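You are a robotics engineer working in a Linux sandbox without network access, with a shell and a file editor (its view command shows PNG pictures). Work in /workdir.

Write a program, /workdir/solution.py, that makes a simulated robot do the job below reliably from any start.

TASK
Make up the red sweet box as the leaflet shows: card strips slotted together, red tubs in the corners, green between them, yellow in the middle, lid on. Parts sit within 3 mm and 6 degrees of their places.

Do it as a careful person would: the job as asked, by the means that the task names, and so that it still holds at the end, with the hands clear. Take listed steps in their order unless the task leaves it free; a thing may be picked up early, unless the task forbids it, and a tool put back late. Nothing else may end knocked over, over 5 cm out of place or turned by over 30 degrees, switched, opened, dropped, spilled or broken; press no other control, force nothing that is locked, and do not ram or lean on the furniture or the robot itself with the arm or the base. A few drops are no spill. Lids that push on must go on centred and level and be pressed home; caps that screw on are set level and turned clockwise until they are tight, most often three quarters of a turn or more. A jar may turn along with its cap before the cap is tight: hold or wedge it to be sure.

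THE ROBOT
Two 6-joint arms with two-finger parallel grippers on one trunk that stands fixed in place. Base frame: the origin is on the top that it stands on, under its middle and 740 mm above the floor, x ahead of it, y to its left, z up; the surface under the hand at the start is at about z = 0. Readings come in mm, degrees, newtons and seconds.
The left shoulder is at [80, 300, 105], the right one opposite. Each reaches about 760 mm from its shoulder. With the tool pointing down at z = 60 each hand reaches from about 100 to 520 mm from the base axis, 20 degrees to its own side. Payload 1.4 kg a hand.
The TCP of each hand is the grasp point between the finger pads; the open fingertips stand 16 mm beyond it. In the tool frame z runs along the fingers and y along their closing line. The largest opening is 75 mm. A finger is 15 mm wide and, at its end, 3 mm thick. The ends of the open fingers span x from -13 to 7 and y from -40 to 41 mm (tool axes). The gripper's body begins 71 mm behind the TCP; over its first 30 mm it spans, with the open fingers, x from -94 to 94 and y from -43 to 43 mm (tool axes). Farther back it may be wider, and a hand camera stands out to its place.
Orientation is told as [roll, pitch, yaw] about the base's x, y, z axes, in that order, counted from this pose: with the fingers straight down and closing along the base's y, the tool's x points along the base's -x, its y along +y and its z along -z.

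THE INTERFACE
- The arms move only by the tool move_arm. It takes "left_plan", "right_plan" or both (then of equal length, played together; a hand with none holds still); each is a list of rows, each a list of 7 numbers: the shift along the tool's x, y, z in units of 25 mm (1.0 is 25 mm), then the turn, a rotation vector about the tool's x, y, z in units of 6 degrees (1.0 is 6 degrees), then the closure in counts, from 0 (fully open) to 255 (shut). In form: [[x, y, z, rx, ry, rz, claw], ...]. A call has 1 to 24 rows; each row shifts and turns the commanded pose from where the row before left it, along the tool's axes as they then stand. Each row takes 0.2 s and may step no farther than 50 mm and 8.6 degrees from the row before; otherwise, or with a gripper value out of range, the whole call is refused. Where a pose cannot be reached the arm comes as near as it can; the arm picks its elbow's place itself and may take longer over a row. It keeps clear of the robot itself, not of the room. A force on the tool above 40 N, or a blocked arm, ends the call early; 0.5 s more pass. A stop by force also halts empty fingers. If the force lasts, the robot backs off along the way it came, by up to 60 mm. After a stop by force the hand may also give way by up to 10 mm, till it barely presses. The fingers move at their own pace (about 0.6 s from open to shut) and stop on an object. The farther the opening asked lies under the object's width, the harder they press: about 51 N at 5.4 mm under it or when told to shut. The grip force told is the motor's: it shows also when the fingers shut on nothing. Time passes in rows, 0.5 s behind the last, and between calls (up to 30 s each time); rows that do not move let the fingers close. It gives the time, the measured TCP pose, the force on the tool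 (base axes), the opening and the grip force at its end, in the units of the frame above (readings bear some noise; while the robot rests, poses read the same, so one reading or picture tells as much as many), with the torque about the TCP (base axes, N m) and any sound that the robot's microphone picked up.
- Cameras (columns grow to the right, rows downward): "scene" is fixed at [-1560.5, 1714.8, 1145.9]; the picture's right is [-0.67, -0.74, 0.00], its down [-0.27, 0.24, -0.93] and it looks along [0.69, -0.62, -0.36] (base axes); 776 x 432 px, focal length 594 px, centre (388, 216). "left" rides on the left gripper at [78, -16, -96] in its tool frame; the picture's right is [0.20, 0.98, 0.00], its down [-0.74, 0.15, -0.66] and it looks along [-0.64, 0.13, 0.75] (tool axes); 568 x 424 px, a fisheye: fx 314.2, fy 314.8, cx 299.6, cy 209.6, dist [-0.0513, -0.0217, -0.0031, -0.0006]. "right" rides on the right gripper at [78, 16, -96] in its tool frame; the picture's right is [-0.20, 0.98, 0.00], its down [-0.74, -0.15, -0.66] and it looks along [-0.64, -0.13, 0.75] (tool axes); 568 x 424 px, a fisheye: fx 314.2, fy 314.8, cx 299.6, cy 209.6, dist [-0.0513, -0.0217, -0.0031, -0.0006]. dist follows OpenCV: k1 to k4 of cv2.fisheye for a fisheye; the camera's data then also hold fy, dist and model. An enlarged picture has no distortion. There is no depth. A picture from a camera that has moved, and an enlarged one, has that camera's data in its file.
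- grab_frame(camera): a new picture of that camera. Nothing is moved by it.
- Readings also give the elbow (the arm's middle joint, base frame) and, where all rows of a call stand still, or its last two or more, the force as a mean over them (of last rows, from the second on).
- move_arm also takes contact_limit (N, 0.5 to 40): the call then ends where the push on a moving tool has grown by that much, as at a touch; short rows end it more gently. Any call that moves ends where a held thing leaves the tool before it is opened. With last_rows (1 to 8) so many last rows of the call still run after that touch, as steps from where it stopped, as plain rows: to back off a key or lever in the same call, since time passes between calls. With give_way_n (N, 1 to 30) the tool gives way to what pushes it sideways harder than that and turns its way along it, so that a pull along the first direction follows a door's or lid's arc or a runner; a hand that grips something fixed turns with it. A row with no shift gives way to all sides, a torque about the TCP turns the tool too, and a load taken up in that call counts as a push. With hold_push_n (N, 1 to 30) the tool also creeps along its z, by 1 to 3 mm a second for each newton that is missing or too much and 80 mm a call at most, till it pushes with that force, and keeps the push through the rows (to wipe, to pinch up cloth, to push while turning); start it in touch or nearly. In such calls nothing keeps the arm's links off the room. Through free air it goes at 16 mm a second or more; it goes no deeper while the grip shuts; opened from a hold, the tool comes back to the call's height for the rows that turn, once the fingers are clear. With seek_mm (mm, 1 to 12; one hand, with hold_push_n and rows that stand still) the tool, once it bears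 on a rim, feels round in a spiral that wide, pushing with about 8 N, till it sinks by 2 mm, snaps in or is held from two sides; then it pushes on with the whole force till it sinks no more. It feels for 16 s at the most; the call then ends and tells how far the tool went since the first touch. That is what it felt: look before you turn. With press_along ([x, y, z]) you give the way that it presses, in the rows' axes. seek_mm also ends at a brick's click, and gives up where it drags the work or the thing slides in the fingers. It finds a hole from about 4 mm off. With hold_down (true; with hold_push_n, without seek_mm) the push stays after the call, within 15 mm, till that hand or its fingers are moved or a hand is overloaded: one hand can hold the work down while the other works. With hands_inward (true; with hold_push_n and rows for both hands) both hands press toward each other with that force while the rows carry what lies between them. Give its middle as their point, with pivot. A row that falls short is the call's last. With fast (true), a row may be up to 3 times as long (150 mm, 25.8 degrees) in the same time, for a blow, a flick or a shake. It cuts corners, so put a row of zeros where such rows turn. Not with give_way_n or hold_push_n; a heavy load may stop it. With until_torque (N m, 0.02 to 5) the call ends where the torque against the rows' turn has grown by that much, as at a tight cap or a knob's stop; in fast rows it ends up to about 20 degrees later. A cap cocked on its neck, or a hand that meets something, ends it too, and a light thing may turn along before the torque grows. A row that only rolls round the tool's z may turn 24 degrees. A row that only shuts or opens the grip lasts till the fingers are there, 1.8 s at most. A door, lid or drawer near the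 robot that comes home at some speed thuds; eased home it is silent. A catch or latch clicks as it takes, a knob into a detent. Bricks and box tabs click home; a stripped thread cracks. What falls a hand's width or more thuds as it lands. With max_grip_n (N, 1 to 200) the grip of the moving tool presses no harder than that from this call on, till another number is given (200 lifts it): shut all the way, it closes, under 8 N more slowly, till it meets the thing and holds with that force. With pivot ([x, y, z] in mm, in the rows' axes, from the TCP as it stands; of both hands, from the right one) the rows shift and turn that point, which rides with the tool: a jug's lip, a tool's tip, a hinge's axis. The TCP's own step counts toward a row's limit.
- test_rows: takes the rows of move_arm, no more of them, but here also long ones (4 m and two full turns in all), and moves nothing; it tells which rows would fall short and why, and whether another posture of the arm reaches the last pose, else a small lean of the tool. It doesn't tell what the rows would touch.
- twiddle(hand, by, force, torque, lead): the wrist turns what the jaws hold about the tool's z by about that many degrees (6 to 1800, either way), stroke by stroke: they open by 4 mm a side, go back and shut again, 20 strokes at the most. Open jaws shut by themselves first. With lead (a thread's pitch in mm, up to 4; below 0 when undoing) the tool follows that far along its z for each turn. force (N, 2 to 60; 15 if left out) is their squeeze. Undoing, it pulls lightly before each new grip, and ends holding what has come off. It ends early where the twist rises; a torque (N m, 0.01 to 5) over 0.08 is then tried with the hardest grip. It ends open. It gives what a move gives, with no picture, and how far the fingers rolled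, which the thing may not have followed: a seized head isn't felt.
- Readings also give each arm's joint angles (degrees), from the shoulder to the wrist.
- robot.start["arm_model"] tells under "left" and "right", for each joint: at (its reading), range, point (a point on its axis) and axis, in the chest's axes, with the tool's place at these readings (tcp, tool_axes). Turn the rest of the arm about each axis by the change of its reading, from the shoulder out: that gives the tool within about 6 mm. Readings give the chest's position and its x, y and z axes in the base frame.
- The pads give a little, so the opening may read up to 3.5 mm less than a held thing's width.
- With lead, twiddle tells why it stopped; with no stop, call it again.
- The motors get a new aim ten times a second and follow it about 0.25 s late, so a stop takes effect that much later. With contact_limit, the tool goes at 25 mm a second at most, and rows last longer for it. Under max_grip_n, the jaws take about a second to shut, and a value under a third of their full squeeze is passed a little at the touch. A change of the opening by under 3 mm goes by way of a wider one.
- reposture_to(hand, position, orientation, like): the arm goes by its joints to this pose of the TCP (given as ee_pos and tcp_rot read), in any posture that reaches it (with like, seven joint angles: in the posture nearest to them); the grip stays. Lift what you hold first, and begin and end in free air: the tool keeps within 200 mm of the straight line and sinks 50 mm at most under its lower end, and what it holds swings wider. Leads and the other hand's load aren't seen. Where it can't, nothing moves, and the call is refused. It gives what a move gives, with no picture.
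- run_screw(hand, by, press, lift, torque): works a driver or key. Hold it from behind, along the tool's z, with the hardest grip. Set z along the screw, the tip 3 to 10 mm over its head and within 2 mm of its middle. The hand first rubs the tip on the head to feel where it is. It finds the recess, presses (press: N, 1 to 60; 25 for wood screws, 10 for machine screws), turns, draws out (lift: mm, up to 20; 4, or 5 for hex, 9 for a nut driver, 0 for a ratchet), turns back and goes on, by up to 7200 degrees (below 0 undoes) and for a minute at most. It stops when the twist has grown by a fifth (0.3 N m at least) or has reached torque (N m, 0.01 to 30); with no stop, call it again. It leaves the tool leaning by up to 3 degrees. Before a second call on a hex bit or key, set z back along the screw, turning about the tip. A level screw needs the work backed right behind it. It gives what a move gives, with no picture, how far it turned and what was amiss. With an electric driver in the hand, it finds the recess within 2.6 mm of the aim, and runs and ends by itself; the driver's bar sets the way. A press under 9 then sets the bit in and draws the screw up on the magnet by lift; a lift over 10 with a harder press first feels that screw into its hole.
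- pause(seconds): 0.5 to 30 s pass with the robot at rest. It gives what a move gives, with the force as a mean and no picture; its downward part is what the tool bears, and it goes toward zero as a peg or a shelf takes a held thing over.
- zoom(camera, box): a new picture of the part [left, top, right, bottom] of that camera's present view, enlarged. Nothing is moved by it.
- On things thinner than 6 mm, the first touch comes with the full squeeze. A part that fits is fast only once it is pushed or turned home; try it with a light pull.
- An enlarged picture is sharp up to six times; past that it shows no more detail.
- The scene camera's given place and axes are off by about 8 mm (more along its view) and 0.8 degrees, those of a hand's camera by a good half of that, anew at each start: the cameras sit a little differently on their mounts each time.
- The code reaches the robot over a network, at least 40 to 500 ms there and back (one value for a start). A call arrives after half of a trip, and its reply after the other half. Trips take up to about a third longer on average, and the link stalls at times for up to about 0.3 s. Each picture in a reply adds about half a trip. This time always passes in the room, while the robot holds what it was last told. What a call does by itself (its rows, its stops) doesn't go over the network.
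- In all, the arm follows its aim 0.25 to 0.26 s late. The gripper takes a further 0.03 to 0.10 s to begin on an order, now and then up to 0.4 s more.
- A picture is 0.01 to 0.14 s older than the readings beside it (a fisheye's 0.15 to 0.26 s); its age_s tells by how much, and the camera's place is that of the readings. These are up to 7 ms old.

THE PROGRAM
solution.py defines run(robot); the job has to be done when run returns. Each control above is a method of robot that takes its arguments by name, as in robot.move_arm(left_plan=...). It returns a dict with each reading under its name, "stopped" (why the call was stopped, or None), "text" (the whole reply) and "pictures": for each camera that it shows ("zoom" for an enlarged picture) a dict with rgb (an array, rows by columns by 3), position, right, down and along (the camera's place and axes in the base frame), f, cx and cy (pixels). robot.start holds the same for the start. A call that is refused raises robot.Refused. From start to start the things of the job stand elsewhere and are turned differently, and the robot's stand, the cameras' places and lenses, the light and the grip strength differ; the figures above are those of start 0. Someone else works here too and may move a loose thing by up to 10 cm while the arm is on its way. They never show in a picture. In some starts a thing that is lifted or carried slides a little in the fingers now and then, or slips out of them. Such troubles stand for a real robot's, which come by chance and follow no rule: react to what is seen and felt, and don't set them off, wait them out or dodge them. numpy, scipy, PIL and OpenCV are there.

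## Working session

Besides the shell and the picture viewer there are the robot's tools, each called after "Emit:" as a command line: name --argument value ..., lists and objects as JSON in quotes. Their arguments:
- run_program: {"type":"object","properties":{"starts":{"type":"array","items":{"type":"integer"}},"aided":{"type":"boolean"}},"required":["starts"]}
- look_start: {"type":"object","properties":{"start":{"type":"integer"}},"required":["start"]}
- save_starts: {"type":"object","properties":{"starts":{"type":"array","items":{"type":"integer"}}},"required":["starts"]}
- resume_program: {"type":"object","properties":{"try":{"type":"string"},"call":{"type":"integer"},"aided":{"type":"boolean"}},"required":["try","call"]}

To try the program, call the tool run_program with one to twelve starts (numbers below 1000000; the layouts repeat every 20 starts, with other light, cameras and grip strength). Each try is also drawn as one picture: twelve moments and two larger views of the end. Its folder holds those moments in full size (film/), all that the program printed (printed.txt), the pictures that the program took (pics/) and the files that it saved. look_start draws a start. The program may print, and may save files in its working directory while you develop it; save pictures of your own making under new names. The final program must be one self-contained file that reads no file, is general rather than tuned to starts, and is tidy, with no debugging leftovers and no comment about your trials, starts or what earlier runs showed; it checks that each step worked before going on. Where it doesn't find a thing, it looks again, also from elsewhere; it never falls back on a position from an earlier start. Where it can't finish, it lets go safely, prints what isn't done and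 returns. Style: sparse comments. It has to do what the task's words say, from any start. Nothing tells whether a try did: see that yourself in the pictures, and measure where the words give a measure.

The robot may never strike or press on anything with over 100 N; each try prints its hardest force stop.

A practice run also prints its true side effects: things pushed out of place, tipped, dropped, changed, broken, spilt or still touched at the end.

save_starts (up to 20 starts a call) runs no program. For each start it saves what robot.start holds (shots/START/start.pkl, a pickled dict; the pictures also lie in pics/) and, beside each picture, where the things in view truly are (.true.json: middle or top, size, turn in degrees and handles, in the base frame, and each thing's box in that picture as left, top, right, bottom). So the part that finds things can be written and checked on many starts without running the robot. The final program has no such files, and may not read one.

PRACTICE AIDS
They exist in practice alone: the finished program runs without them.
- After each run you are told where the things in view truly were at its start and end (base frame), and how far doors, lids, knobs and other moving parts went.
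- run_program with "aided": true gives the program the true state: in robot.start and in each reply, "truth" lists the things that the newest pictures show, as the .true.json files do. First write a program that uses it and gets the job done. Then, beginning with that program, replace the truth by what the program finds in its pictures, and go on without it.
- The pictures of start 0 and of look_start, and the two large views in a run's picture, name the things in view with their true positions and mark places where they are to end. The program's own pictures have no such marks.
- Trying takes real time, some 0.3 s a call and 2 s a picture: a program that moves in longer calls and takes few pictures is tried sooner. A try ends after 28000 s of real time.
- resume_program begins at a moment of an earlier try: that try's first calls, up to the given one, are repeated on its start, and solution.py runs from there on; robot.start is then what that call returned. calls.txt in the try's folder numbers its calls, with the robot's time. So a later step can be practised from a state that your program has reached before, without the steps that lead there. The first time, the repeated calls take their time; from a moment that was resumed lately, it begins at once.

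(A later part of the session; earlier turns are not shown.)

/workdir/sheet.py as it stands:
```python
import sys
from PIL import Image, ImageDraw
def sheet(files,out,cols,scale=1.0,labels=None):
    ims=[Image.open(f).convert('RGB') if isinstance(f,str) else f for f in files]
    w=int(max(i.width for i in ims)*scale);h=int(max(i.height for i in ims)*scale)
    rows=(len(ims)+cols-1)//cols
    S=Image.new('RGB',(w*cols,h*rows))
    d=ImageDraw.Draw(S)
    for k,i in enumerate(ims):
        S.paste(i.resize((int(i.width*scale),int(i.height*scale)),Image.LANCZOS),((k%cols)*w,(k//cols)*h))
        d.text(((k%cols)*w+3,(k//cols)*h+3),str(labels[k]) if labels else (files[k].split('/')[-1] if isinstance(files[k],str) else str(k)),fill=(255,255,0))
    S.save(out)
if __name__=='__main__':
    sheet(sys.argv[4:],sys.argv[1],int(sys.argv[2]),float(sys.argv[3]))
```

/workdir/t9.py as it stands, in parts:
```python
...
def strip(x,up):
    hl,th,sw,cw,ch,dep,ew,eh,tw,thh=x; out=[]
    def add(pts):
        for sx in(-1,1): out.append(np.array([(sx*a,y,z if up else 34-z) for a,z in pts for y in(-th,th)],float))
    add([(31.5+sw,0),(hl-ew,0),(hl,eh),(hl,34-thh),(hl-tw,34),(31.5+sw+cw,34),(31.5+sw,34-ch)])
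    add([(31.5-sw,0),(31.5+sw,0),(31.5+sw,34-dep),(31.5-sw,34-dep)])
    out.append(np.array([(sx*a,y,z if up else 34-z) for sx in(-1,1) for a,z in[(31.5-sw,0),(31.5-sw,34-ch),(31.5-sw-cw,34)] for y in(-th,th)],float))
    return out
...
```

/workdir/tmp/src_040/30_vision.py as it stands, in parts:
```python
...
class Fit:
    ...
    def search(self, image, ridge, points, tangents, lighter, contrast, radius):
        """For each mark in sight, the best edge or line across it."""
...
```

Emit:
run_program --starts '[79,80,81,82,84,87,95,96]'

```text
start 79: the program ran to its end; ended at 1976 s after 1203 calls; force stops 0; side effects: none; picture: runs/041_start79/film.png
truly, at the start (base frame, mm): red sweet box middle [218.0, -55.0, 20.0], turned -93.0 degrees; slotted card strip middle [242.0, -219.0, 25.0], turned -6.0 degrees; slotted card strip middle [239.0, -249.0, 25.0], turned -6.0 degrees; slotted card strip middle [236.0, -279.0, 25.0], turned -6.0 degrees; slotted card strip middle [232.0, -309.0, 25.0], turned -6.0 degrees; pistachio tub middle [181.0, 301.0, 35.0], turned -114.0 degrees; red date tub middle [183.0, 217.0, 35.0], turned -67.0 degrees; red date tub middle [185.0, 133.0, 35.0], turned -70.0 degrees; kumquat tub middle [265.0, 303.0, 35.0], turned -73.0 degrees; pistachio tub middle [267.0, 219.0, 35.0], turned -76.0 degrees; red date tub middle [269.0, 135.0, 35.0], turned -79.0 degrees; pistachio tub middle [349.0, 305.0, 35.0], turned -82.0 degrees; pistachio tub middle [351.0, 221.0, 35.0], turned -85.0 degrees; red date tub middle [353.0, 137.0, 35.0], turned -88.0 degrees; sweet box lid middle [316.0, -495.0, 36.0], turned -112.0 degrees; white tub tray middle [267.0, 219.0, 7.0], turned -89.0 degrees
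truly, at the end (base frame, mm): red sweet box middle [218.0, -55.0, 20.0], turned -93.0 degrees; slotted card strip middle [220.0, -24.0, 23.0], turned -3.0 degrees; slotted card strip middle [216.0, -86.0, 23.0], turned -3.0 degrees; slotted card strip middle [250.0, -57.0, 23.0], turned 87.0 degrees; slotted card strip middle [187.0, -53.0, 23.0], turned 87.0 degrees; pistachio tub middle [221.0, 7.0, 33.0], turned 108.0 degrees; red date tub middle [285.0, 4.0, 33.0], turned -25.0 degrees; red date tub middle [159.0, 12.0, 33.0], turned -29.0 degrees; kumquat tub middle [218.0, -55.0, 33.0], turned -133.0 degrees; pistachio tub middle [155.0, -52.0, 33.0], turned -177.0 degrees; red date tub middle [277.0, -121.0, 33.0], turned -11.0 degrees; pistachio tub middle [213.0, -117.0, 33.0], turned 83.0 degrees; pistachio tub middle [281.0, -59.0, 33.0], turned -75.0 degrees; red date tub middle [151.0, -115.0, 33.0], turned 167.0 degrees; sweet box lid middle [219.0, -55.0, 58.0], turned -3.0 degrees; strip rack middle [237.0, -264.0, 10.0], turned -97.0 degrees
The box is made up.

start 80: the program ran to its end; ended at 902 s after 606 calls; force stops 0; side effects: none; picture: runs/041_start80/film.png
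truly, at the start (base frame, mm): 
truly, at the end (base frame, mm): red sweet box middle [334.0, -40.0, 20.0], turned -90.0 degrees; slotted card strip middle [334.0, -9.0, 23.0], turned 0.0 degrees; slotted card strip middle [334.0, -72.0, 23.0], turned 0.0 degrees; slotted card strip middle [366.0, -40.0, 23.0], turned 90.0 degrees; slotted card strip middle [303.0, -41.0, 23.0], turned 90.0 degrees; pistachio tub middle [397.0, -40.0, 33.0], turned -162.0 degrees; red date tub middle [271.0, -104.0, 33.0], turned 156.0 degrees; red date tub middle [397.0, -103.0, 33.0], turned 16.0 degrees; kumquat tub middle [334.0, -40.0, 33.0], turned -133.0 degrees; pistachio tub middle [334.0, 23.0, 33.0], turned -135.0 degrees; red date tub middle [271.0, 23.0, 33.0], turned -171.0 degrees; pistachio tub middle [335.0, -104.0, 33.0], turned 98.0 degrees; pistachio tub middle [271.0, -41.0, 33.0], turned -121.0 degrees; red date tub middle [397.0, 22.0, 33.0], turned -12.0 degrees; sweet box lid middle [333.0, -40.0, 58.0], turned 0.0 degrees; white tub tray middle [377.0, 220.0, 7.0], turned -91.0 degrees
The box is made up.

start 81: the program ran to its end; ended at 968 s after 610 calls; force stops 0; side effects: none; picture: runs/041_start81/film.png
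truly, at the start (base frame, mm): 
truly, at the end (base frame, mm): red sweet box middle [322.0, -53.0, 20.0], turned -94.0 degrees; slotted card strip middle [323.0, -21.0, 23.0], turned -4.0 degrees; slotted card strip middle [319.0, -84.0, 23.0], turned -4.0 degrees; slotted card strip middle [353.0, -56.0, 23.0], turned 86.0 degrees; slotted card strip middle [290.0, -51.0, 23.0], turned 86.0 degrees; pistachio tub middle [326.0, 9.0, 33.0], turned 120.0 degrees; red date tub middle [264.0, 15.0, 33.0], turned -160.0 degrees; red date tub middle [381.0, -121.0, 33.0], turned -175.0 degrees; kumquat tub middle [321.0, -53.0, 33.0], turned -122.0 degrees; pistachio tub middle [259.0, -48.0, 33.0], turned -79.0 degrees; red date tub middle [254.0, -112.0, 33.0], turned 176.0 degrees; pistachio tub middle [317.0, -116.0, 33.0], turned -143.0 degrees; pistachio tub middle [384.0, -57.0, 33.0], turned -134.0 degrees; red date tub middle [389.0, 6.0, 33.0], turned -13.0 degrees; sweet box lid middle [321.0, -54.0, 58.0], turned -4.0 degrees; strip rack middle [309.0, -262.0, 10.0], turned -88.0 degrees
The box is made up.

start 82: the program ran to its end; ended at 975 s after 576 calls; force stops 0; side effects: none; picture: runs/041_start82/film.png
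truly, at the start (base frame, mm): 
truly, at the end (base frame, mm): red sweet box middle [244.0, -110.0, 20.0], turned -91.0 degrees; slotted card strip middle [245.0, -79.0, 23.0], turned -1.0 degrees; slotted card strip middle [244.0, -142.0, 23.0], turned -1.0 degrees; slotted card strip middle [276.0, -111.0, 23.0], turned 89.0 degrees; slotted card strip middle [213.0, -109.0, 23.0], turned 89.0 degrees; pistachio tub middle [245.0, -48.0, 33.0], turned -106.0 degrees; red date tub middle [309.0, -49.0, 33.0], turned -117.0 degrees; kumquat tub middle [244.0, -110.0, 33.0], turned -134.0 degrees; pistachio tub middle [243.0, -173.0, 33.0], turned -114.0 degrees; red date tub middle [180.0, -172.0, 33.0], turned -83.0 degrees; pistachio tub middle [182.0, -109.0, 33.0], turned -119.0 degrees; pistachio tub middle [306.0, -111.0, 33.0], turned -102.0 degrees; red date tub middle [182.0, -45.0, 33.0], turned -14.0 degrees; sweet box lid middle [244.0, -110.0, 58.0], turned -1.0 degrees; strip rack middle [276.0, -308.0, 10.0], turned -97.0 degrees; white tub tray middle [261.0, 170.0, 7.0], turned -91.0 degrees
The box is made up.

start 84: the program ran to its end; ended at 1572 s after 1010 calls; force stops 0; side effects: none; picture: runs/041_start84/film.png
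truly, at the start (base frame, mm): red sweet box middle [347.0, 2.0, 20.0], turned -94.0 degrees; slotted card strip middle [370.0, -150.0, 25.0], turned 0.0 degrees; slotted card strip middle [370.0, -180.0, 25.0], turned 0.0 degrees; slotted card strip middle [370.0, -210.0, 25.0], turned 0.0 degrees; slotted card strip middle [370.0, -240.0, 25.0], turned 0.0 degrees; pistachio tub middle [291.0, 364.0, 35.0], turned -115.0 degrees; red date tub middle [291.0, 280.0, 35.0], turned -68.0 degrees; red date tub middle [291.0, 196.0, 35.0], turned -71.0 degrees; kumquat tub middle [375.0, 364.0, 35.0], turned -74.0 degrees; pistachio tub middle [375.0, 280.0, 35.0], turned -77.0 degrees; red date tub middle [375.0, 196.0, 35.0], turned -80.0 degrees; pistachio tub middle [463.0, 379.0, 35.0], turned 30.0 degrees; pistachio tub middle [459.0, 280.0, 35.0], turned -86.0 degrees; red date tub middle [459.0, 196.0, 35.0], turned -89.0 degrees; sweet box lid middle [378.0, -410.0, 36.0], turned -108.0 degrees; white tub tray middle [375.0, 280.0, 7.0], turned -90.0 degrees
truly, at the end (base frame, mm): red sweet box middle [347.0, 2.0, 20.0], turned -94.0 degrees; slotted card strip middle [349.0, 34.0, 23.0], turned -4.0 degrees; slotted card strip middle [344.0, -30.0, 23.0], turned -4.0 degrees; slotted card strip middle [378.0, -1.0, 23.0], turned 86.0 degrees; slotted card strip middle [316.0, 4.0, 23.0], turned 86.0 degrees; pistachio tub middle [284.0, 7.0, 33.0], turned -150.0 degrees; red date tub middle [415.0, 60.0, 33.0], turned 33.0 degrees; kumquat tub middle [348.0, 2.0, 33.0], turned -124.0 degrees; pistachio tub middle [341.0, -60.0, 33.0], turned -127.0 degrees; red date tub middle [289.0, 70.0, 33.0], turned -18.0 degrees; pistachio tub middle [351.0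, 66.0, 33.0], turned -33.0 degrees; pistachio tub middle [409.0, -3.0, 33.0], turned -124.0 degrees; red date tub middle [405.0, -66.0, 33.0], turned -139.0 degrees; sweet box lid middle [346.0, 3.0, 58.0], turned -4.0 degrees; white tub tray middle [375.0, 280.0, 7.0], turned -90.0 degrees; strip rack middle [370.0, -195.0, 10.0], turned -90.0 degrees
The box is made up.

start 87: the program ran to its end; ended at 1695 s after 1006 calls; force stops 0; side effects: none; picture: runs/041_start87/film.png
truly, at the start (base frame, mm): 
truly, at the end (base frame, mm): red sweet box middle [342.0, 69.0, 20.0], turned -89.0 degrees; slotted card strip middle [342.0, 101.0, 23.0], turned 1.0 degrees; slotted card strip middle [343.0, 38.0, 23.0], turned 1.0 degrees; slotted card strip middle [374.0, 69.0, 23.0], turned 91.0 degrees; slotted card strip middle [311.0, 69.0, 23.0], turned 91.0 degrees; pistachio tub middle [342.0, 132.0, 33.0], turned 156.0 degrees; red date tub middle [279.0, 132.0, 33.0], turned 171.0 degrees; red date tub middle [404.0, 133.0, 33.0], turned -25.0 degrees; kumquat tub middle [343.0, 69.0, 33.0], turned -151.0 degrees; pistachio tub middle [343.0, 7.0, 33.0], turned -121.0 degrees; red date tub middle [406.0, 8.0, 33.0], turned -123.0 degrees; pistachio tub middle [404.0, 71.0, 33.0], turned -148.0 degrees; pistachio tub middle [279.0, 68.0, 33.0], turned -118.0 degrees; red date tub middle [280.0, 6.0, 33.0], turned 138.0 degrees; sweet box lid middle [342.0, 70.0, 58.0], turned 1.0 degrees; white tub tray middle [325.0, 330.0, 7.0], turned -90.0 degrees
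The box is made up.

start 95: the program ran to its end; ended at 920 s after 614 calls; force stops 0; side effects: none; picture: runs/041_start95/film.png
truly, at the start (base frame, mm): 
truly, at the end (base frame, mm): red sweet box middle [377.0, 3.0, 20.0], turned 100.0 degrees; slotted card strip middle [371.0, 35.0, 23.0], turned 10.0 degrees; slotted card strip middle [383.0, -28.0, 23.0], turned 10.0 degrees; slotted card strip middle [408.0, 9.0, 23.0], turned 101.0 degrees; slotted card strip middle [346.0, -2.0, 23.0], turned 101.0 degrees; pistachio tub middle [366.0, 66.0, 33.0], turned 167.0 degrees; red date tub middle [451.0, -47.0, 33.0], turned -101.0 degrees; red date tub middle [304.0, 53.0, 33.0], turned -149.0 degrees; kumquat tub middle [377.0, 4.0, 33.0], turned -120.0 degrees; pistachio tub middle [439.0, 15.0, 33.0], turned -111.0 degrees; red date tub middle [328.0, -70.0, 33.0], turned 157.0 degrees; pistachio tub middle [314.0, -7.0, 33.0], turned -104.0 degrees; pistachio tub middle [388.0, -58.0, 33.0], turned -132.0 degrees; red date tub middle [428.0, 77.0, 33.0], turned -28.0 degrees; sweet box lid middle [376.0, 4.0, 58.0], turned -79.0 degrees; white tub tray middle [375.0, 280.0, 7.0], turned -90.0 degrees
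The box is made up.

start 96: the program ran to its end; ended at 1947 s after 958 calls; force stops 0; side effects: none; picture: runs/041_start96/film.png
truly, at the start (base frame, mm): 
truly, at the end (base frame, mm): red sweet box middle [329.0, -49.0, 20.0], turned -98.0 degrees; slotted card strip middle [332.0, -18.0, 23.0], turned -8.0 degrees; slotted card strip middle [324.0, -80.0, 23.0], turned -8.0 degrees; slotted card strip middle [360.0, -53.0, 23.0], turned 82.0 degrees; slotted card strip middle [297.0, -45.0, 23.0], turned 82.0 degrees; pistachio tub middle [319.0, -111.0, 33.0], turned 176.0 degrees; red date tub middle [400.0, 5.0, 33.0], turned 42.0 degrees; red date tub middle [384.0, -120.0, 33.0], turned 24.0 degrees; kumquat tub middle [329.0, -48.0, 33.0], turned -41.0 degrees; pistachio tub middle [391.0, -57.0, 33.0], turned -130.0 degrees; red date tub middle [274.0, 23.0, 33.0], turned -6.0 degrees; pistachio tub middle [266.0, -40.0, 33.0], turned -124.0 degrees; pistachio tub middle [338.0, 13.0, 33.0], turned -97.0 degrees; sweet box lid middle [329.0, -48.0, 58.0], turned -8.0 degrees; strip rack middle [322.0, -258.0, 10.0], turned -91.0 degrees; white tub tray middle [325.0, 230.0, 7.0], turned -90.0 degrees
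The box is made up.
```

```bash
cd /workdir; for r in runs/041_*; do echo "$r drops: $(grep -c EMULATED $r/trace.txt)"; grep -h "TROUBLE\|STOP\|MOVED\|SOUND" $r/trace.txt | grep -v "EMULATED\|has slipped" | cut -c1-170 | head -8; done; cat m2.py; cat lastp.py
```

```text
runs/041_start79 drops: 7
[583 p138] TROUBLE the green tub is not where it was
[871 p205] TROUBLE the red tub is not where it was
[920 p219] TROUBLE the red tub is not where it was
runs/041_start80 drops: 5
runs/041_start81 drops: 2
runs/041_start82 drops: 0
[ 35 p11 ] sight r box 0.91/429 MOVED [ 246.4 -101.9   -0.9] change [ 2.3  9.5 -3.4  0.2 -2.5 -0.3]
[ 38 p12 ] sight r box 0.92/423 MOVED [ 243.  -106.    -0.6] change [ 3.9 -0.2 -4.2  0.7 -2.5  0.3]
[250 p62 ] STOP stopped in row 9 (right hand): the held thing left the tool; the commanded pose is now the measured one []
runs/041_start84 drops: 3
[736 p183] TROUBLE the red tub is not between the fingers
runs/041_start87 drops: 2
[186 p45 ] TROUBLE the fingers missed the strip
[212 p51 ] TROUBLE the strip is not between the fingers
[242 p59 ] TROUBLE the fingers missed the strip
[273 p66 ] TROUBLE the fingers missed the strip
[455 p109] TROUBLE the strip does not go into its place
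runs/041_start95 drops: 3
runs/041_start96 drops: 5
[398 p90 ] TROUBLE the red tub is not where it was
[423 p96 ] TROUBLE the red tub is not where it was
import numpy as np
def m(name,box,t,tubs):
    a=np.radians(t+90);R=np.array([[np.cos(a),np.sin(a)],[-np.sin(a),np.cos(a)]])
    d=(np.reshape(tubs,(-1,2))-box)@R.T;c=np.round(d/63)
    print(name,len(d),''.join('ygr'[int(k)] for k in abs(c).sum(1)),np.round(np.sort(np.linalg.norm(d-63*c,axis=1))[-3:],1))
import sys,glob
from PIL import Image
W=Image.new('RGB',(4*284,212*((len(sys.argv)+2)//4)))
for i,r in enumerate(sys.argv[1:]):
    f=sorted(glob.glob(r+'/pics/*t.png'),key=lambda f:int(f.split('/')[-1].split('_')[0]))[-1]
    W.paste(Image.open(f).convert('RGB').resize((284,212)),(284*(i%4),212*(i//4)))
W.save('tmp/a.jpg')
```

```bash
cd /workdir && head -30 runs/041_start82/trace.txt | cut -c1-170; tail -2 runs/041_start82/trace.txt; echo; grep -v "settle\|sight\|LOCATE\| tubs \|push" runs/041_start87/trace.txt | awk -F'[][ ]+' '$2>=140 && $2<=560' | cut -c1-170 | head -60
```

```text
[  1 p0  ] grip 75 -> 75.1 0.1 moved [-0.1 -0.2  0.  -0.  -0.   0. ]
[  3 p1  ] grip 75 -> 75.1 0.1 moved [-0.1  0.3  0.1  0.  -0.  -0. ]
[  9 p3  ] sight l box 0.96/481  [ 245.7 -108.    -2.6] change [ 242.2 -104.7    0.8    0.4    0.6   -2.6]
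[ 12 p4  ] sight l box 0.93/453  [ 241.4 -112.2   -1.8] change [ 2.1 -3.6  1.6 -0.5  0.   0. ]
[ 15 p5  ] sight l box 0.93/404  [ 239.  -114.3   -1.7] change [ 1.9 -0.2  0.2 -0.   0.1  0.2]
[ 18 p6  ] sight l box 0.77/368  [ 236.5 -115.8   -2.4] change [-0.4 -0.9 -0.6 -0.2  0.1 -0.2]
[ 21 p7  ] tubs g[177,253,62] r[175,168,61] y[261,250,60] g[260,165,59] r[173,84,60] g[346,248,59] r[258,81,59] known 7
[ 24 p8  ] tubs y[262,250,60] r[176,168,61] g[260,165,60] g[346,247,59] r[174,82,58] r[258,80,59] r[342,79,58] known 8
[ 27 p9  ] tubs r[172,82,61] r[256,79,60] r[175,166,61] g[259,163,61] g[344,160,60] g[178,251,61] g[348,246,60] known 9
[ 32 p10 ] sight r box 0.54/274  [ 246.4 -111.8   -1. ] change [6.1 7.9 6.2 1.6 1.4 0.9]
[ 35 p11 ] sight r box 0.91/429 MOVED [ 246.4 -101.9   -0.9] change [ 2.3  9.5 -3.4  0.2 -2.5 -0.3]
[ 38 p12 ] sight r box 0.92/423 MOVED [ 243.  -106.    -0.6] change [ 3.9 -0.2 -4.2  0.7 -2.5  0.3]
[ 41 p13 ] sight r box 0.92/432  [ 244.  -100.6   -2.1] change [ 5.7  2.9 -0.1  0.6 -1.6 -1.2]
[ 44 p14 ] sight r rack 0.89/369  [ 273.2 -303.    -8.3] change [ 280.3 -309.8   -2.7   -2.3   -0.2   -7.2]
[ 47 p15 ] sight r rack 0.96/214  [ 276.7 -306.8   -8.1] change [ 3.7 -3.  -0.6 -0.  -0.4  0.2]
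[ 50 p16 ] lid 0.99/105 [ 362.9 -569.6   -7.4] change [ 32.9 -69.6  -7.4   0.2  -0.5   6. ]
[ 50 p16 ] TAKE strip right at [ 283.  -262.2   42. ] tool [-8.1 -0.   0. ]
[ 53 p16 ] grip 24 -> 24.1 0.1 moved [-0.  -0.1  0.1 -0.   0.   0. ]
[ 54 p17 ] sight r rack 0.99/184  [ 272.2 -301.9   -8. ] change [-1.3  5.7 -1.9  0.3 -0.5  0. ]
[ 55 p17 ] settle 14.0 -> 1.2 in 1
[ 57 p18 ] sight r rack 0.95/139  [ 269.2 -301.2   -8.1] change [-0.7  0.3 -0.7 -0.1 -0.4  0.1]
[ 58 p18 ] settle 1.7 -> 0.6 in 1
[ 59 p19 ] sight r rack 0.93/137  [ 268.6 -301.2   -8.2] change [-0.1 -0.1  0.  -0.  -0.1  0. ]
[ 60 p19 ] grip 0 -> 2.0 51.7 moved [-0.1  0.3 -0.2  0.1 -0.2 -0.1]
[ 61 p20 ] gripped 0.82/127 [-0.3  0.2  0.  -0.3 -0.  -0. ] [ 0.1  0.2 -0.2]
[ 66 p22 ] load strip 0.92/142 [-0.1  0.  -0.1  0.1  0.8 -0. ] 
[ 66 p22 ] sight r box 0.92/435  [ 236.3 -105.7   -2.5] change [ 0.4 -0.3 -2.1 -0.8 -0.6  0.2]
[ 69 p22 ] settle 3.4 -> 0.8 in 3
[ 71 p24 ] load strip 0.95/146 [-0.2  0.   0.3  0.1 -0.1 -0. ] 
[ 71 p24 ] sight r box 0.90/425  [ 236.7 -105.5   -2.5] change [ 0.2 -0.6  0.2 -0.1 -0.2 -0. ]
[576 p131] left offsets [ 1.4  0.6  0.1 -1.  -0.3  1.5] footing [ 0.4  0.1 -0.8] tip [-0.3  0.6 -0.6  0.1  0.1 -0. ]
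[576 p131] right offsets [-1.2  0.6  1.6  1.  -0.6 -0.4] footing [ 0.1 -0.1 -1.5] tip [-1.9 -0.1 -0.8 -0.   0.1 -0.1]

[140 p36 ] grip 0 -> 2.2 52.5 moved [-0.2  0.1  0.7  0.1  0.   0.3]
[141 p37 ] gripped 0.80/122 [-0.6  0.   0.   0.5 -0.   0. ] [1.3 0.  0.4]
[143 p37 ] STOP EMULATED: the held thing left the tool []
[143 p37 ] TROUBLE the strip has slipped from the fingers
[156 p41 ] FOUND strip [ 339.4 -104.5   11.1] tilt 60 truth []
[156 p41 ] GRASPS StrayStrip 31 16.5
[156 p41 ] TAKE strip right at [339.8 -94.3  26.2] tool [ 2.7  8.9 -0.4]
[159 p41 ] grip 30 -> 30.1 0.0 moved [ 0.2  0.   0.1 -0.  -0.  -0.2]
[184 p45 ] grip 0 -> 0.0 39.8 moved [-1.7 -0.1  0.3  0.  -0.4  0.1]
[185 p45 ] grip 30 -> 29.9 0.0 moved [-2.   9.3 -0.5 -2.1 -0.5  0.5]
[186 p45 ] TROUBLE the fingers missed the strip
[199 p49 ] FOUND strip [ 342.2 -110.3   19.7] tilt 114 truth []
[199 p49 ] GRASPS FlatStrip 12 14.9
[199 p49 ] TAKE strip right at [341.2 -94.9  20.9] tool [ 2.2 -0.2 -1.9]
[202 p49 ] grip 50 -> 50.0 0.0 moved [ 0.2 -0.5  0.6  0.2  0.1 -0. ]
[212 p51 ] TROUBLE the strip is not between the fingers
[225 p55 ] FOUND strip [ 287.4 -140.6   58.7] tilt 135 truth []
[225 p55 ] GRASPS StrayStrip 74 16.0
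[230 p56 ] TAKE strip left at [ 281.  -132.    66.5] tool [-35.1  38.4 -17.3]
[233 p56 ] grip 30 -> 30.2 0.1 moved [ 0.3 -1.4  0.  -0.   0.   0.1]
[240 p59 ] grip 0 -> 0.0 39.4 moved [ 0.2 -0.2 -0.   0.1  0.1  0. ]
[241 p59 ] grip 30 -> 30.1 0.1 moved [ 0.2 -0.5 -0.   0.  -0.  -0. ]
[242 p59 ] TROUBLE the fingers missed the strip
[261 p64 ] FOUND strip [ 290.4 -148.3   63.7] tilt 54 truth []
[261 p64 ] GRASPS StrayStrip 38 16.5
[261 p64 ] TAKE strip right at [ 286.6 -130.9   65.8] tool [124.9 -36.9  -0.2]
[265 p64 ] grip 30 -> 30.1 0.0 moved [-0.1 -0.1 -0.1  0.1 -0.1 -0.2]
[271 p66 ] grip 0 -> 0.0 40.7 moved [-0.7  0.6  1.6 -0.   0.  -0. ]
[272 p66 ] grip 30 -> 30.1 0.0 moved [-0.2 -0.4  0.2  0.  -0.1  0.1]
[273 p66 ] TROUBLE the fingers missed the strip
[286 p70 ] FOUND strip [ 340.2 -115.3   25. ] tilt 72 truth []
[286 p70 ] GRASPS FlatStrip 12 13.5
[291 p71 ] TAKE strip left at [341.2 -94.8  21.3] tool [-178.    0.    3.]
[295 p71 ] grip 50 -> 50.0 0.0 moved [ 0.4 -0.3  0.3 -0.   0.  -0.1]
[306 p74 ] grip 0 -> 33.7 6.2 moved [ 0.  -0.3  0.1  0.1 -0.   0. ]
[312 p74 ] TAKE strip right at [301.7  -0.1 132.8] tool [-14.6  13.8  47.1]
[315 p74 ] grip 30 -> 30.1 0.1 moved [ 0.  -0.1  0.1  0.   0.   0. ]
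[322 p77 ] grip 0 -> 2.0 52.9 moved [-0.1 -1.3  0.2  0.3 -0.1  0.1]
[323 p78 ] gripped 0.98/153 [ 2.8 -0.6 -0.  -0.2 -0.   0.4] [ 3.2  0.6 -1.1]
[323 p78 ] RELEASE strip tool [ -0.3  -0.2 -45. ] load in box [-49.5 -74.3 132.8  -1.  -68.8]
[324 p78 ] grip 56 -> 55.6 0.0 moved [ 0.2  0.  -0.5  0.2  0.1 -0.1]
[332 p80 ] load strip 0.92/144 [ 1.6  0.  -0.1  0.1 -1.   0. ] 
[337 p82 ] load strip 0.94/147 [ 1.2  0.  -0.1  0.1  0.1  0. ] 
[352 p85 ] load strip 0.85/134 [ 1.7  0.  -0.1  0.   0.2  0. ] 
[358 p87 ] load strip 0.88/139 [ 2.1  0.  -0.   0.   0.   0. ] 
[375 p90 ] load strip 0.88/137 [ 2.1  0.  -0.1  0.   0.4  0. ] 
[379 p92 ] load strip 0.87/135 [ 2.2 -0.   0.   0.   0.   0. ] 
[399 p95 ] load strip 0.87/136 [ 2.  -0.  -0.1  0.   0.4  0. ] 
[407 p97 ] load strip 0.85/132 [ 2.1 -0.   0.   0.   0.   0. ] 
[422 p100] load strip 0.88/138 [-7.   0.  -0.2 -0.   0.3 -0. ] SLID
[428 p102] load strip 0.87/136 [ 2.2  0.   0.1  0.   0.2 -0. ] 
[436 p104] load strip 0.86/134 [ 2.3 -0.  -0.1 -0.  -0.1  0. ] 
[440 p106] load strip 0.86/133 [ 2.2 -0.   0.  -0.   0.   0. ] 
[445 p108] load strip 0.87/137 [-5.6  0.   0.   0.   0.1  0. ] SLID
[455 p109] TROUBLE the strip does not go into its place
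[462 p109] RELEASE strip tool [52.4 19.8 -0.2] load in box [-50.9 -57.7  75.1   0.4   0.1]
[463 p109] grip 20 -> 20.0 0.1 moved [1.  0.1 3.1 0.  0.1 0. ]
```

```bash
cd /workdir && python3 lastp.py runs/041_start82 runs/041_start84 runs/041_start96 runs/041_start79
```

```text
(no output)
```

View /workdir/tmp/a.jpg

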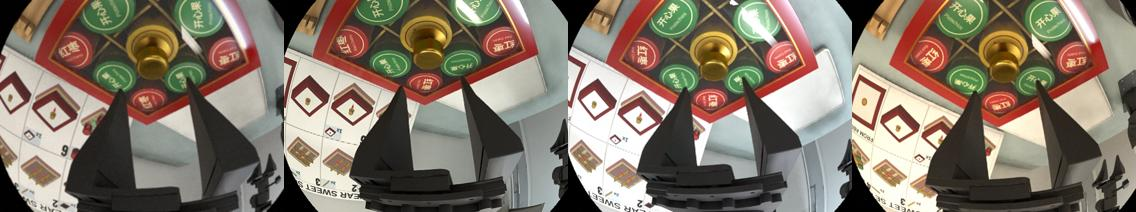

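```bash
cd /workdir && python3 - <<'EOF'
import glob,re
n=0;low=[]
for f in sorted(glob.glob('runs/03[4569]_*/trace.txt')+glob.glob('runs/041*/trace.txt')):
    first=True
    for l in open(f):
        m=re.search(r'sight (\w) (\w+) (\d\.\d+)/(\d+) (\w*)',l)
        if m:
            n+=1
            isfirst = first and m[1]=='r'
            if m[1]=='r': first=False
            if float(m[3])<0.66 or m[5] or (isfirst and float(m[3])<0.85): low.append((f[5:16],'FIRST' if isfirst else '',l.strip()[:130]))
print(n,len(low))
for x in low: print(*x)
EOF
grep -n "class Fit" -A75 src/30_vision.py
```

```text
4177 57
034_start48  [291 p72 ] sight l box 0.81/362 SURPRISE [383.2 -80.7   2.4] change [ 2.5 -4.3  3.9 -0.5 -0.1  0.2]
034_start48  [345 p80 ] sight l box 0.89/386 SURPRISE [384.4 -80.7   2.7] change [ 3.1 -6.3  4.3 -0.3 -0.3 -0.4]
034_start48  [478 p102] sight l box 0.97/233 SURPRISE [381.8 -78.3   2.7] change [-1.4  1.1 -1.7  0.2  0.3 -0.1]
034_start50  [297 p70 ] sight l box 0.91/290 SURPRISE [ 280.  -127.4    0.9] change [ 4.6 -6.8  3.5 -0.   0.1 -0. ]
034_start50  [346 p77 ] sight l box 0.94/268 SURPRISE [ 279.7 -128.3    0.6] change [-2.3 -2.   0.1 -0.1  0.  -0.3]
034_start50  [387 p83 ] sight l box 0.95/310 SURPRISE [ 281.3 -127.3    1. ] change [ 3.4 -4.4  2.9 -0.1 -0.1 -0. ]
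034_start50  [409 p86 ] sight l box 0.92/283 SURPRISE [ 279.3 -127.9    0.8] change [-1.6  4.3 -1.9  0.1  0.1  0.3]
034_start50  [430 p89 ] sight l box 0.95/316 SURPRISE [ 280.4 -127.9    0.9] change [ 1.6 -3.8  1.3 -0.  -0.1 -0.1]
034_start50  [438 p90 ] sight l box 0.90/286 SURPRISE [ 279.1 -128.3    0.7] change [-1.9 -0.5 -0.3 -0.1  0.  -0.3]
034_start50  [506 p100] sight l box 0.95/296 SURPRISE [ 281.  -127.3    0.9] change [ 3.2 -3.9  3.5 -0.1 -0.  -0.1]
034_start50  [514 p101] sight l box 0.94/258 SURPRISE [ 278.3 -126.4    0.8] change [-4.3  1.8 -2.1 -0.  -0.  -0.2]
034_start51  [419 p102] sight l box 0.93/114 SURPRISE [317.5 -41.3   0.8] change [-0.4  1.   3.3  0.1  0.1 -0.1]
034_start54 FIRST [ 32 p10 ] sight r box 0.82/398  [ 221.  -143.6   -0.2] change [ 7.4  8.8  0.5  0.  -1.2  3.5]
034_start54  [325 p78 ] sight l box 0.90/254 SURPRISE [ 221.2 -142.    -0.1] change [ 2.2  1.1 -0.2  0.1 -0.1  0.4]
034_start55  [103 p30 ] sight r box 0.92/447 SURPRISE [377.4   5.5  11.2] change [ 1.1 -2.2  0.3 -0.1 -0.  -0.2]
034_start55  [456 p102] sight l box 0.85/215 SURPRISE [376.5   6.5  11.5] change [-1.8 -1.3 -0.2  0.  -0.  -0.3]
034_start58  [368 p87 ] sight l box 0.93/301 SURPRISE [330.5  -5.4  -3.5] change [-0.9 -1.6  0.4 -0.1 -0.2 -0.3]
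035_start63  [119 p35 ] sight r box 0.88/401 SURPRISE [381.6 -90.8   1.7] change [ 0.8 -1.8 -0.2  0.2  0.  -0.3]
035_start67  [193 p53 ] sight r box 0.85/432 SURPRISE [350.9  74.    1.6] change [ 1.9 -1.2 -0.3 -0.  -0.  -0.2]
035_start68  [246 p58 ] sight l box 0.88/394 SURPRISE [382.5 -78.7   2.5] change [ 2.4 -3.2  3.4 -0.4 -0.   0.3]
035_start68  [361 p78 ] sight l box 0.97/226 SURPRISE [382.3 -78.9   2.8] change [-1.8 -0.6 -0.9  0.2  0.  -0.1]
035_start68  [479 p98 ] sight l box 0.92/272 SURPRISE [381.2 -80.    2.7] change [-2.4 -1.7 -0.8  0.   0.1 -0.3]
035_start70 FIRST [ 42 p13 ] sight r box 0.82/391  [ 277.  -131.3    1.4] change [35.1  8.1 -4.1 -1.   2.   4.1]
035_start70  [279 p67 ] sight l box 0.90/290 SURPRISE [ 278.2 -126.6    0.7] change [ 3.5 -5.   1.9  0.  -0.1 -0. ]
035_start70  [287 p68 ] sight l box 0.97/308 SURPRISE [ 279.4 -126.8    0.9] change [ 2.2 -0.6  1.4  0.1 -0.1  0.2]
035_start70  [308 p71 ] sight l box 0.98/304 SURPRISE [ 278.7 -126.7    0.9] change [ 1.2 -1.   1.9 -0.1 -0.2  0. ]
035_start70  [350 p77 ] sight l box 0.86/278 SURPRISE [ 277.6 -126.9    0.7] change [-1.9 -0.4 -1.4  0.1 -0.  -0.2]
035_start70  [436 p92 ] sight l box 0.88/331 SURPRISE [ 277.6 -128.2    0.3] change [-2.  -1.  -0.  -0.1  0.1 -0.2]
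035_start83  [171 p46 ] sight r box 0.92/480 SURPRISE [382.3 -90.9   2.1] change [-1.9  0.2 -0.9 -0.1  0.4  0.1]
035_start83  [408 p94 ] sight l box 0.90/249 SURPRISE [383.8 -89.7   1.8] change [ 1.7  1.3 -0.2 -0.1 -0.   0.1]
035_start83  [650 p146] sight l box 0.63/142  [383.8 -90.9   1.9] change [ 0.3  0.4 -0.2  0.1  0.   0. ]
035_start88  [198 p53 ] sight r box 0.91/479 SURPRISE [381.5 -77.8   2.3] change [ 0.3 -1.7  0.6  0.1  0.  -0.3]
035_start88  [243 p61 ] sight l box 0.85/387 SURPRISE [381.6 -78.7   2.6] change [ 1.  -3.4  4.1 -0.2  0.1  0.3]
035_start88  [358 p79 ] sight l box 0.82/190 SURPRISE [381.8 -78.5   2.7] change [-1.6 -1.5 -0.8  0.  -0.  -0.2]
035_start88  [411 p89 ] sight l box 0.81/309 SURPRISE [383.2 -78.5   2.9] change [-1.5 -1.3 -0.1  0.2 -0.1 -0.1]
035_start90  [322 p78 ] sight l box 0.96/302 SURPRISE [ 278.  -124.8    0.4] change [-1.9 -1.4 -0.1 -0.1  0.1 -0.2]
036_start65  [250 p60 ] sight l box 0.98/298 SURPRISE [266.3 -98.2   1.1] change [-0.5  1.3 -1.4  0.2  0.1  0. ]
036_start65  [267 p62 ] sight l box 0.92/197 SURPRISE [268.2 -98.5   1.1] change [-1.7 -0.7  0.   0.1 -0.  -0.3]
036_start71  [687 p152] sight r box 0.84/146 SURPRISE [319.1 -43.2   1.2] change [ 1.7 -1.4  0.2 -0.  -0.1 -0.2]
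036_start72  [243 p57 ] sight l box 0.87/423 SURPRISE [289.  -58.5  -7.2] change [-1.7 -1.3  0.5 -0.1 -0.1 -0.2]
036_start74 FIRST [ 32 p10 ] sight r box 0.84/389  [ 221.1 -143.7   -0. ] change [ 3.8  8.1  0.7  0.2 -1.3  2.9]
039_start29  [272 p65 ] sight l box 0.84/176 SURPRISE [320.2 -84.8   7.3] change [ 1.9  0.   0.7 -0.1  0.1  0.1]
039_start29  [292 p70 ] sight l box 0.59/172 SURPRISE [319.8 -84.5   6.6] change [-0.4 -2.8  3.9 -1.3  0.3 -0.9]
039_start29  [331 p76 ] sight l box 0.82/259 SURPRISE [322.7 -90.    7.1] change [ 4.5 -5.3  3.8  0.   0.2  0.4]
039_start32 FIRST [ 32 p10 ] sight r box 0.84/415  [289.5 -56.6  -7.5] change [-14.5  10.5   4.7   5.4  -0.6  -6.3]
039_start32  [1099 p289] sight l box 0.82/91 SURPRISE [289.6 -58.7  -7.1] change [-1.8 -1.3 -0.2 -0.1  0.2 -0.2]
039_start33 FIRST [ 32 p10 ] sight r box 0.83/414  [ 254.4 -152.     2.9] change [ 5.2  4.  -1.2  1.4  1.8  2.5]
041_start82 FIRST [ 32 p10 ] sight r box 0.54/274  [ 246.4 -111.8   -1. ] change [6.1 7.9 6.2 1.6 1.4 0.9]
041_start82  [ 35 p11 ] sight r box 0.91/429 MOVED [ 246.4 -101.9   -0.9] change [ 2.3  9.5 -3.4  0.2 -2.5 -0.3]
041_start82  [ 38 p12 ] sight r box 0.92/423 MOVED [ 243.  -106.    -0.6] change [ 3.9 -0.2 -4.2  0.7 -2.5  0.3]
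041_start82  [366 p84 ] sight l box 0.82/323 SURPRISE [ 239.4 -115.1   -1.9] change [ 2.1  1.2 -0.3  0.2  0.   0.3]
041_start82  [408 p94 ] sight l box 0.93/301 SURPRISE [ 238.1 -117.6   -2.4] change [ 2.   1.  -0.4  0.1 -0.1  0.3]
041_start84  [120 p34 ] sight r box 0.90/411 SURPRISE [355.    1.4  -4.6] change [ 1.  -1.6  0.1 -0.1  0.1 -0.3]
041_start84  [217 p58 ] sight r box 0.89/444 SURPRISE [355.9   1.2  -4.5] change [ 1.6 -0.4  0.1  0.1 -0.1 -0.3]
041_start87  [428 p102] sight r box 0.92/476 SURPRISE [351.7  72.9   1.6] change [ 1.7 -1.1  0.4  0.  -0.1 -0.4]
041_start87  [436 p104] sight r box 0.93/464 SURPRISE [350.8  73.6   1.9] change [-1.2  1.1 -0.1  0.   0.   0.4]
041_start87  [653 p159] sight r box 0.88/424 SURPRISE [351.7  72.7   1.7] change [ 2.1 -1.7  0.3  0.  -0.2 -0.4]
73:class Fit:
74-    """Models drawn onto a picture, from pose T with covariance prior (mm, degrees).
75-
76-    Each layer is a model with the mask of where it may be looked for.
77-    """
78-
79-    def __init__(self, view, layers, T, prior, reach):
80-        self.view, self.T = view, T
81-        self.share, self.count, self.info = 0.0, 0, np.zeros((6, 6))
82-        layers = [(model, np.where(clear > 0, view.channel(model.channel), np.nan)) for model, clear in layers]
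83-        stiffness, eye = np.linalg.inv(prior), None
84-        radii = [max(reach * 0.68 ** k, 1.5) for k in range(int(np.log(max(reach, 1.5) / 1.5) / 0.385) + 3)]
85-        for radius in radii:
86-            if eye is None or np.linalg.norm(inv(self.T)[:3, 3] - eye) > 3:
87-                eye = inv(self.T)[:3, 3]
88-                marks = [model.marks(eye) for model, _ in layers]
89-            finds = [self.search(image, model.ridge, *mark, radius * view.scale)
90-                     for (model, image), mark in zip(layers, marks)]
91-            points, pixels, normals, contrast, found = map(np.concatenate, zip(*finds))
92-            if found.sum() < 8:
93-                return
94-            for _ in range(3):
95-                miss = lambda P: ((view.project(apply(P, points)) - pixels) * normals).sum(1) / view.scale
96-                error = miss(self.T)
97-                J = np.stack([(miss(self.T @ step) - error) / 0.01 for step in NUDGES], 1)
98-                noise = max(radius / 3, 0.5)
99-                weight = found * np.minimum(contrast / 0.6, 1) ** 2 / (noise ** 2 + error ** 2) / 2
100-                self.info = J.T @ (J * weight[:, None])
101-                pull = J.T @ (weight * error) + stiffness @ gap(T, self.T)
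102-                self.T = self.T @ nudge(-np.linalg.solve(self.info + stiffness, pull))
103-        strong = contrast > 0.42
104-        self.points, self.hit = points[strong], (found & (np.abs(error) < 1.0))[strong]
105-        self.count = int(self.hit.sum())
106-        self.share = self.count / max(len(self.hit), 1)
107-
108-    def search(self, image, ridge, points, tangents, lighter, contrast, radius):
109-        """For each mark in sight, the best edge or line across it."""
110-        view = self.view
111-        pixels = view.project(apply(self.T, points))
112-        keep = np.isfinite(view.sample(image, pixels, np.nan))
113-        points, tangents, lighter, pixels = points[keep], tangents[keep], lighter[keep], pixels[keep]
114-        along = unit(view.project(apply(self.T, points + 0.1 * tangents)) - pixels)
115-        normals = along[:, ::-1] * [-1, 1]
116-        normals *= np.sign(((view.project(apply(self.T, points + 0.1 * lighter)) - pixels) * normals)
117-                           .sum(1, keepdims=True))
118-        step, half = 0.5 * view.scale, 5 if ridge else 2
119-        n = int(radius / step) + 1
120-        offsets = np.arange(-n - half, n + half + 1) * step
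121-        line = pixels[:, None] + offsets[:, None] * normals[:, None]
122-        values = np.mean([view.sample(image, line + k * view.scale * along[:, None], np.nan)
123-                          for k in (-1, 0, 1)], axis=0)
124-        before, after = values[:, :-2 * half], values[:, 2 * half:]
125-        if ridge:
126-            response = values[:, half:-half] - (before + after) / 2
127-            gate = values[:, half:-half] - np.maximum(before, after)
128-        else:
129-            response = gate = after - before
130-        seen = np.isfinite(response[:, n])
131-        response, offsets = np.nan_to_num(response), offsets[half:-half]
132-        middle = response[:, 1:-1]
133-        peaks = (middle >= response[:, :-2]) & (middle > response[:, 2:]) & (np.nan_to_num(gate[:, 1:-1]) > 7)
134-        merit = peaks * np.minimum(middle, 60) * np.exp(-0.5 * (offsets[1:-1] / radius) ** 2)
135-        best, row = merit.argmax(1) + 1, np.arange(len(points))
136-        a, b, c = (response[row, best + k] for k in (-1, 0, 1))
137-        at = offsets[best] + step * np.clip(0.5 * (a - c) / np.minimum(a - 2 * b + c, -1e-6), -1, 1)
138-        result = points, pixels + at[:, None] * normals, normals, contrast[keep], merit.max(1) > 0
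139-        return [part[seen] for part in result]
140-
141-    def good(self, share=0.7, count=60):
142-        return self.share >= share and self.count >= count
143-
144-    def merit(self):
145-        return self.count * self.share ** 2
146-
147-
148-NUDGES = [nudge(0.01 * axis) for axis in np.eye(6)]
```

```bash
cd /workdir && cat dev.py; python3 - <<'EOF'
import glob,re,collections
c=collections.Counter()
for f in sorted(glob.glob('runs/03[4569]_*/trace.txt')+glob.glob('runs/041*/trace.txt')):
    for l in open(f):
        m=re.search(r'sight (\w) (\w+) (\d\.\d+)/(\d+) (\w*)',l)
        if m:
            c[m[2],round(float(m[3])//0.05*0.05,2)]+=1
            if 0.65<float(m[3])<0.74: print(f[5:16],l.strip()[:120])
        if 'sight' in l and 'NOT FOUND' in l: print(f[5:16],l.strip())
print(sorted(c.items()))
EOF
```

```text
import glob,pickle,time
from PIL import Image
from sheet import sheet
for _f in sorted(glob.glob('/workdir/src/[1-8][05]_*.py')): exec(compile(open(_f).read(),_f,'exec'))
np.set_printoptions(precision=2,suppress=True,linewidth=170)
def campose(p):
    u,_,v=np.linalg.svd(np.array([p['right'],p['down'],p['along']]).T); return pose(u@v,p['position'])
def rpose(r,h):
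    a=r[h+'_tcp_rot']; return tool(r[h+'_ee_pos'],a[2],-a[1],a[0])
def show(view,fits,scale=1.0,raw=None):
    im=cv2.resize(np.clip(view.rgb,0,255).astype(np.uint8),None,fx=scale,fy=scale,interpolation=cv2.INTER_CUBIC)
    for f in fits:
        if f is None or not hasattr(f,'points'): continue
        for u,h in zip(view.project(apply(f.T,f.points)),f.hit):
            cv2.circle(im,tuple(int(round(x)) for x in (u+.5)*scale-.5),1,(0,255,255) if h else (255,0,255),-1)
    return Image.fromarray(im)
_logs={}
def entry(run,n):
    if run not in _logs: _logs.clear(); _logs[run]={e['n']:e for e in pickle.load(open(f'/workdir/runs/{run}/log.pkl','rb'))}
    e=_logs[run][n]; v=View(e['pic'],e['gains'])
    v.hand=v.clear_of([apply(e['mount'],h) for h in gripper_hulls(e['opening'])])
    return e,v,e['mount']@inv(e['where'])
def boxof(e):
    box=Box(Filter()); box.strips=e['strips']
    for c,(k,top) in e['tubs'].items(): box.tubs[c]=Tub(k,top); box.tubs[c].measured=bool(np.any(top!=cell_top(c)[:3,3]))
    box.rebuild(); return box
034_start48 [149 p39 ] sight r rack 0.72/129  [ 361.  -303.2   11.9] change [ 0.2  0.2 -0.3 -0.1  0.1  0.1]
034_start50 [839 p167] sight r box 0.71/157  [ 279.7 -126.2    0.4] change [ 0.3 -0.3  0.   0.  -0.  -0.1]
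034_start51 [379 p92 ] sight r box 0.66/100  [318.5 -42.6   0.7] change [-0.9  0.6  0.2 -0.3 -0.1  0.2]
034_start54 [232 p58 ] sight r box 0.69/306  [ 220.5 -142.2   -0.4] change [ 0.3 -0.   0.1 -0.1 -0.1 -0. ]
034_start54 [239 p59 ] sight l box 0.73/398  [ 219.9 -142.2   -0.3] change [-1.  -0.4  0.  -0.  -0.2  0. ]
034_start56 [  9 p3  ] sight l box NOT FOUND
035_start67 [ 48 p15 ] sight r rack NOT FOUND
035_start67 [ 51 p16 ] sight r rack NOT FOUND
035_start67 [ 54 p17 ] sight r rack NOT FOUND
035_start70 [124 p33 ] sight r rack 0.72/127  [ 293.3 -336.6   -0.4] change [ 0.1 -0.1 -0.2 -0.2  0.   0.1]
035_start83 [318 p75 ] sight l box 0.73/270  [382.1 -90.4   1.7] change [-1.  -1.3  0.5 -0.1  0.  -0.2]
035_start83 [648 p145] sight l box 0.67/149  [383.7 -90.9   1.9] change [ 0.7  0.9 -0.6  0.1  0.1  0.1]
036_start61 [  9 p3  ] sight l box 0.72/359  [321.4 -53.9  -6.6] change [319.5 -54.7   2.9  -0.5   0.3  -6.6]
036_start61 [124 p34 ] sight r rack 0.70/114  [ 314.1 -261.2    2. ] change [-0.8 -0.2 -0.1 -0.3 -0.   0.1]
036_start71 [153 p38 ] sight r rack 0.71/115  [ 345.3 -253.9    1.7] change [-0.1  0.3  0.1 -0.1 -0.   0.1]
036_start71 [625 p139] sight l box NOT FOUND
036_start71 [642 p143] sight l box 0.68/89  [317.9 -43.3   1.3] change [-0.3 -0.6  0.3 -0.2 -0.1 -0.1]
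036_start76 [  9 p3  ] sight l box 0.72/346  [324.7 -42.   -7.8] change [317.6 -57.6   2.6  -3.5   1.7  -7.7]
036_start78 [131 p34 ] sight r rack 0.73/124  [ 357.2 -225.9   -8.9] change [-0.4 -0.5 -0.1 -0.1 -0.   0.1]
039_start29 [  9 p3  ] sight l box NOT FOUND
039_start29 [121 p32 ] sight r rack 0.71/127  [ 324.2 -284.2   -0.1] change [-0.3 -0.2  0.1 -0.1  0.  -0. ]
039_start34 [264 p64 ] sight r box 0.70/226  [ 220.2 -142.5   -0.5] change [-0.6  0.4 -0.1 -0.1 -0.1  0.1]
039_start34 [297 p72 ] sight l box 0.73/275  [ 219.7 -143.1   -0.6] change [-0.2  0.2 -0.6  0.1  0.   0. ]
039_start34 [301 p73 ] sight l box 0.68/237  [ 219.7 -143.1   -0.6] change [-0.1 -0.1 -0.1 -0.   0.  -0. ]
039_start34 [568 p134] sight r box 0.71/197  [ 219.8 -142.9   -0.6] change [ 0.5 -1.   0.1 -0.1  0.  -0.2]
039_start38 [371 p92 ] sight l box 0.72/417  [329.7  -6.5  -3.4] change [-1.6 -0.5 -0.2  0.1  0.2 -0.3]
041_start82 [123 p35 ] sight r rack 0.70/117  [ 268.  -305.3   -7.5] change [-0.   0.2 -0.3 -0.1 -0.   0.1]
041_start84 [879 p218] sight l box 0.70/76  [355.    1.   -4.3] change [-0.2  0.1  0.2 -0.   0.1 -0. ]
041_start87 [ 49 p15 ] sight r rack NOT FOUND
041_start87 [ 52 p16 ] sight r rack NOT FOUND
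041_start87 [ 55 p17 ] sight r rack NOT FOUND
041_start95 [119 p33 ] sight r rack 0.71/122  [ 358.5 -203.4    2.1] change [-0.6  0.2 -0.  -0.1 -0.   0.1]
041_start95 [121 p34 ] sight r rack 0.72/124  [ 358.6 -203.4    2.1] change [-0.   0.2  0.  -0.1  0.   0.1]
[(('box', 0.5), 1), (('box', 0.55), 1), (('box', 0.6), 1), (('box', 0.65), 7), (('box', 0.7), 24), (('box', 0.75), 83), (('box', 0.8), 564), (('box', 0.85), 1124), (('box', 0.9), 1423), (('box', 0.95), 440), (('rack', 0.65), 2), (('rack', 0.7), 14), (('rack', 0.75), 14), (('rack', 0.8), 15), (('rack', 0.85), 50), (('rack', 0.9), 123), (('rack', 0.95), 291)]
```

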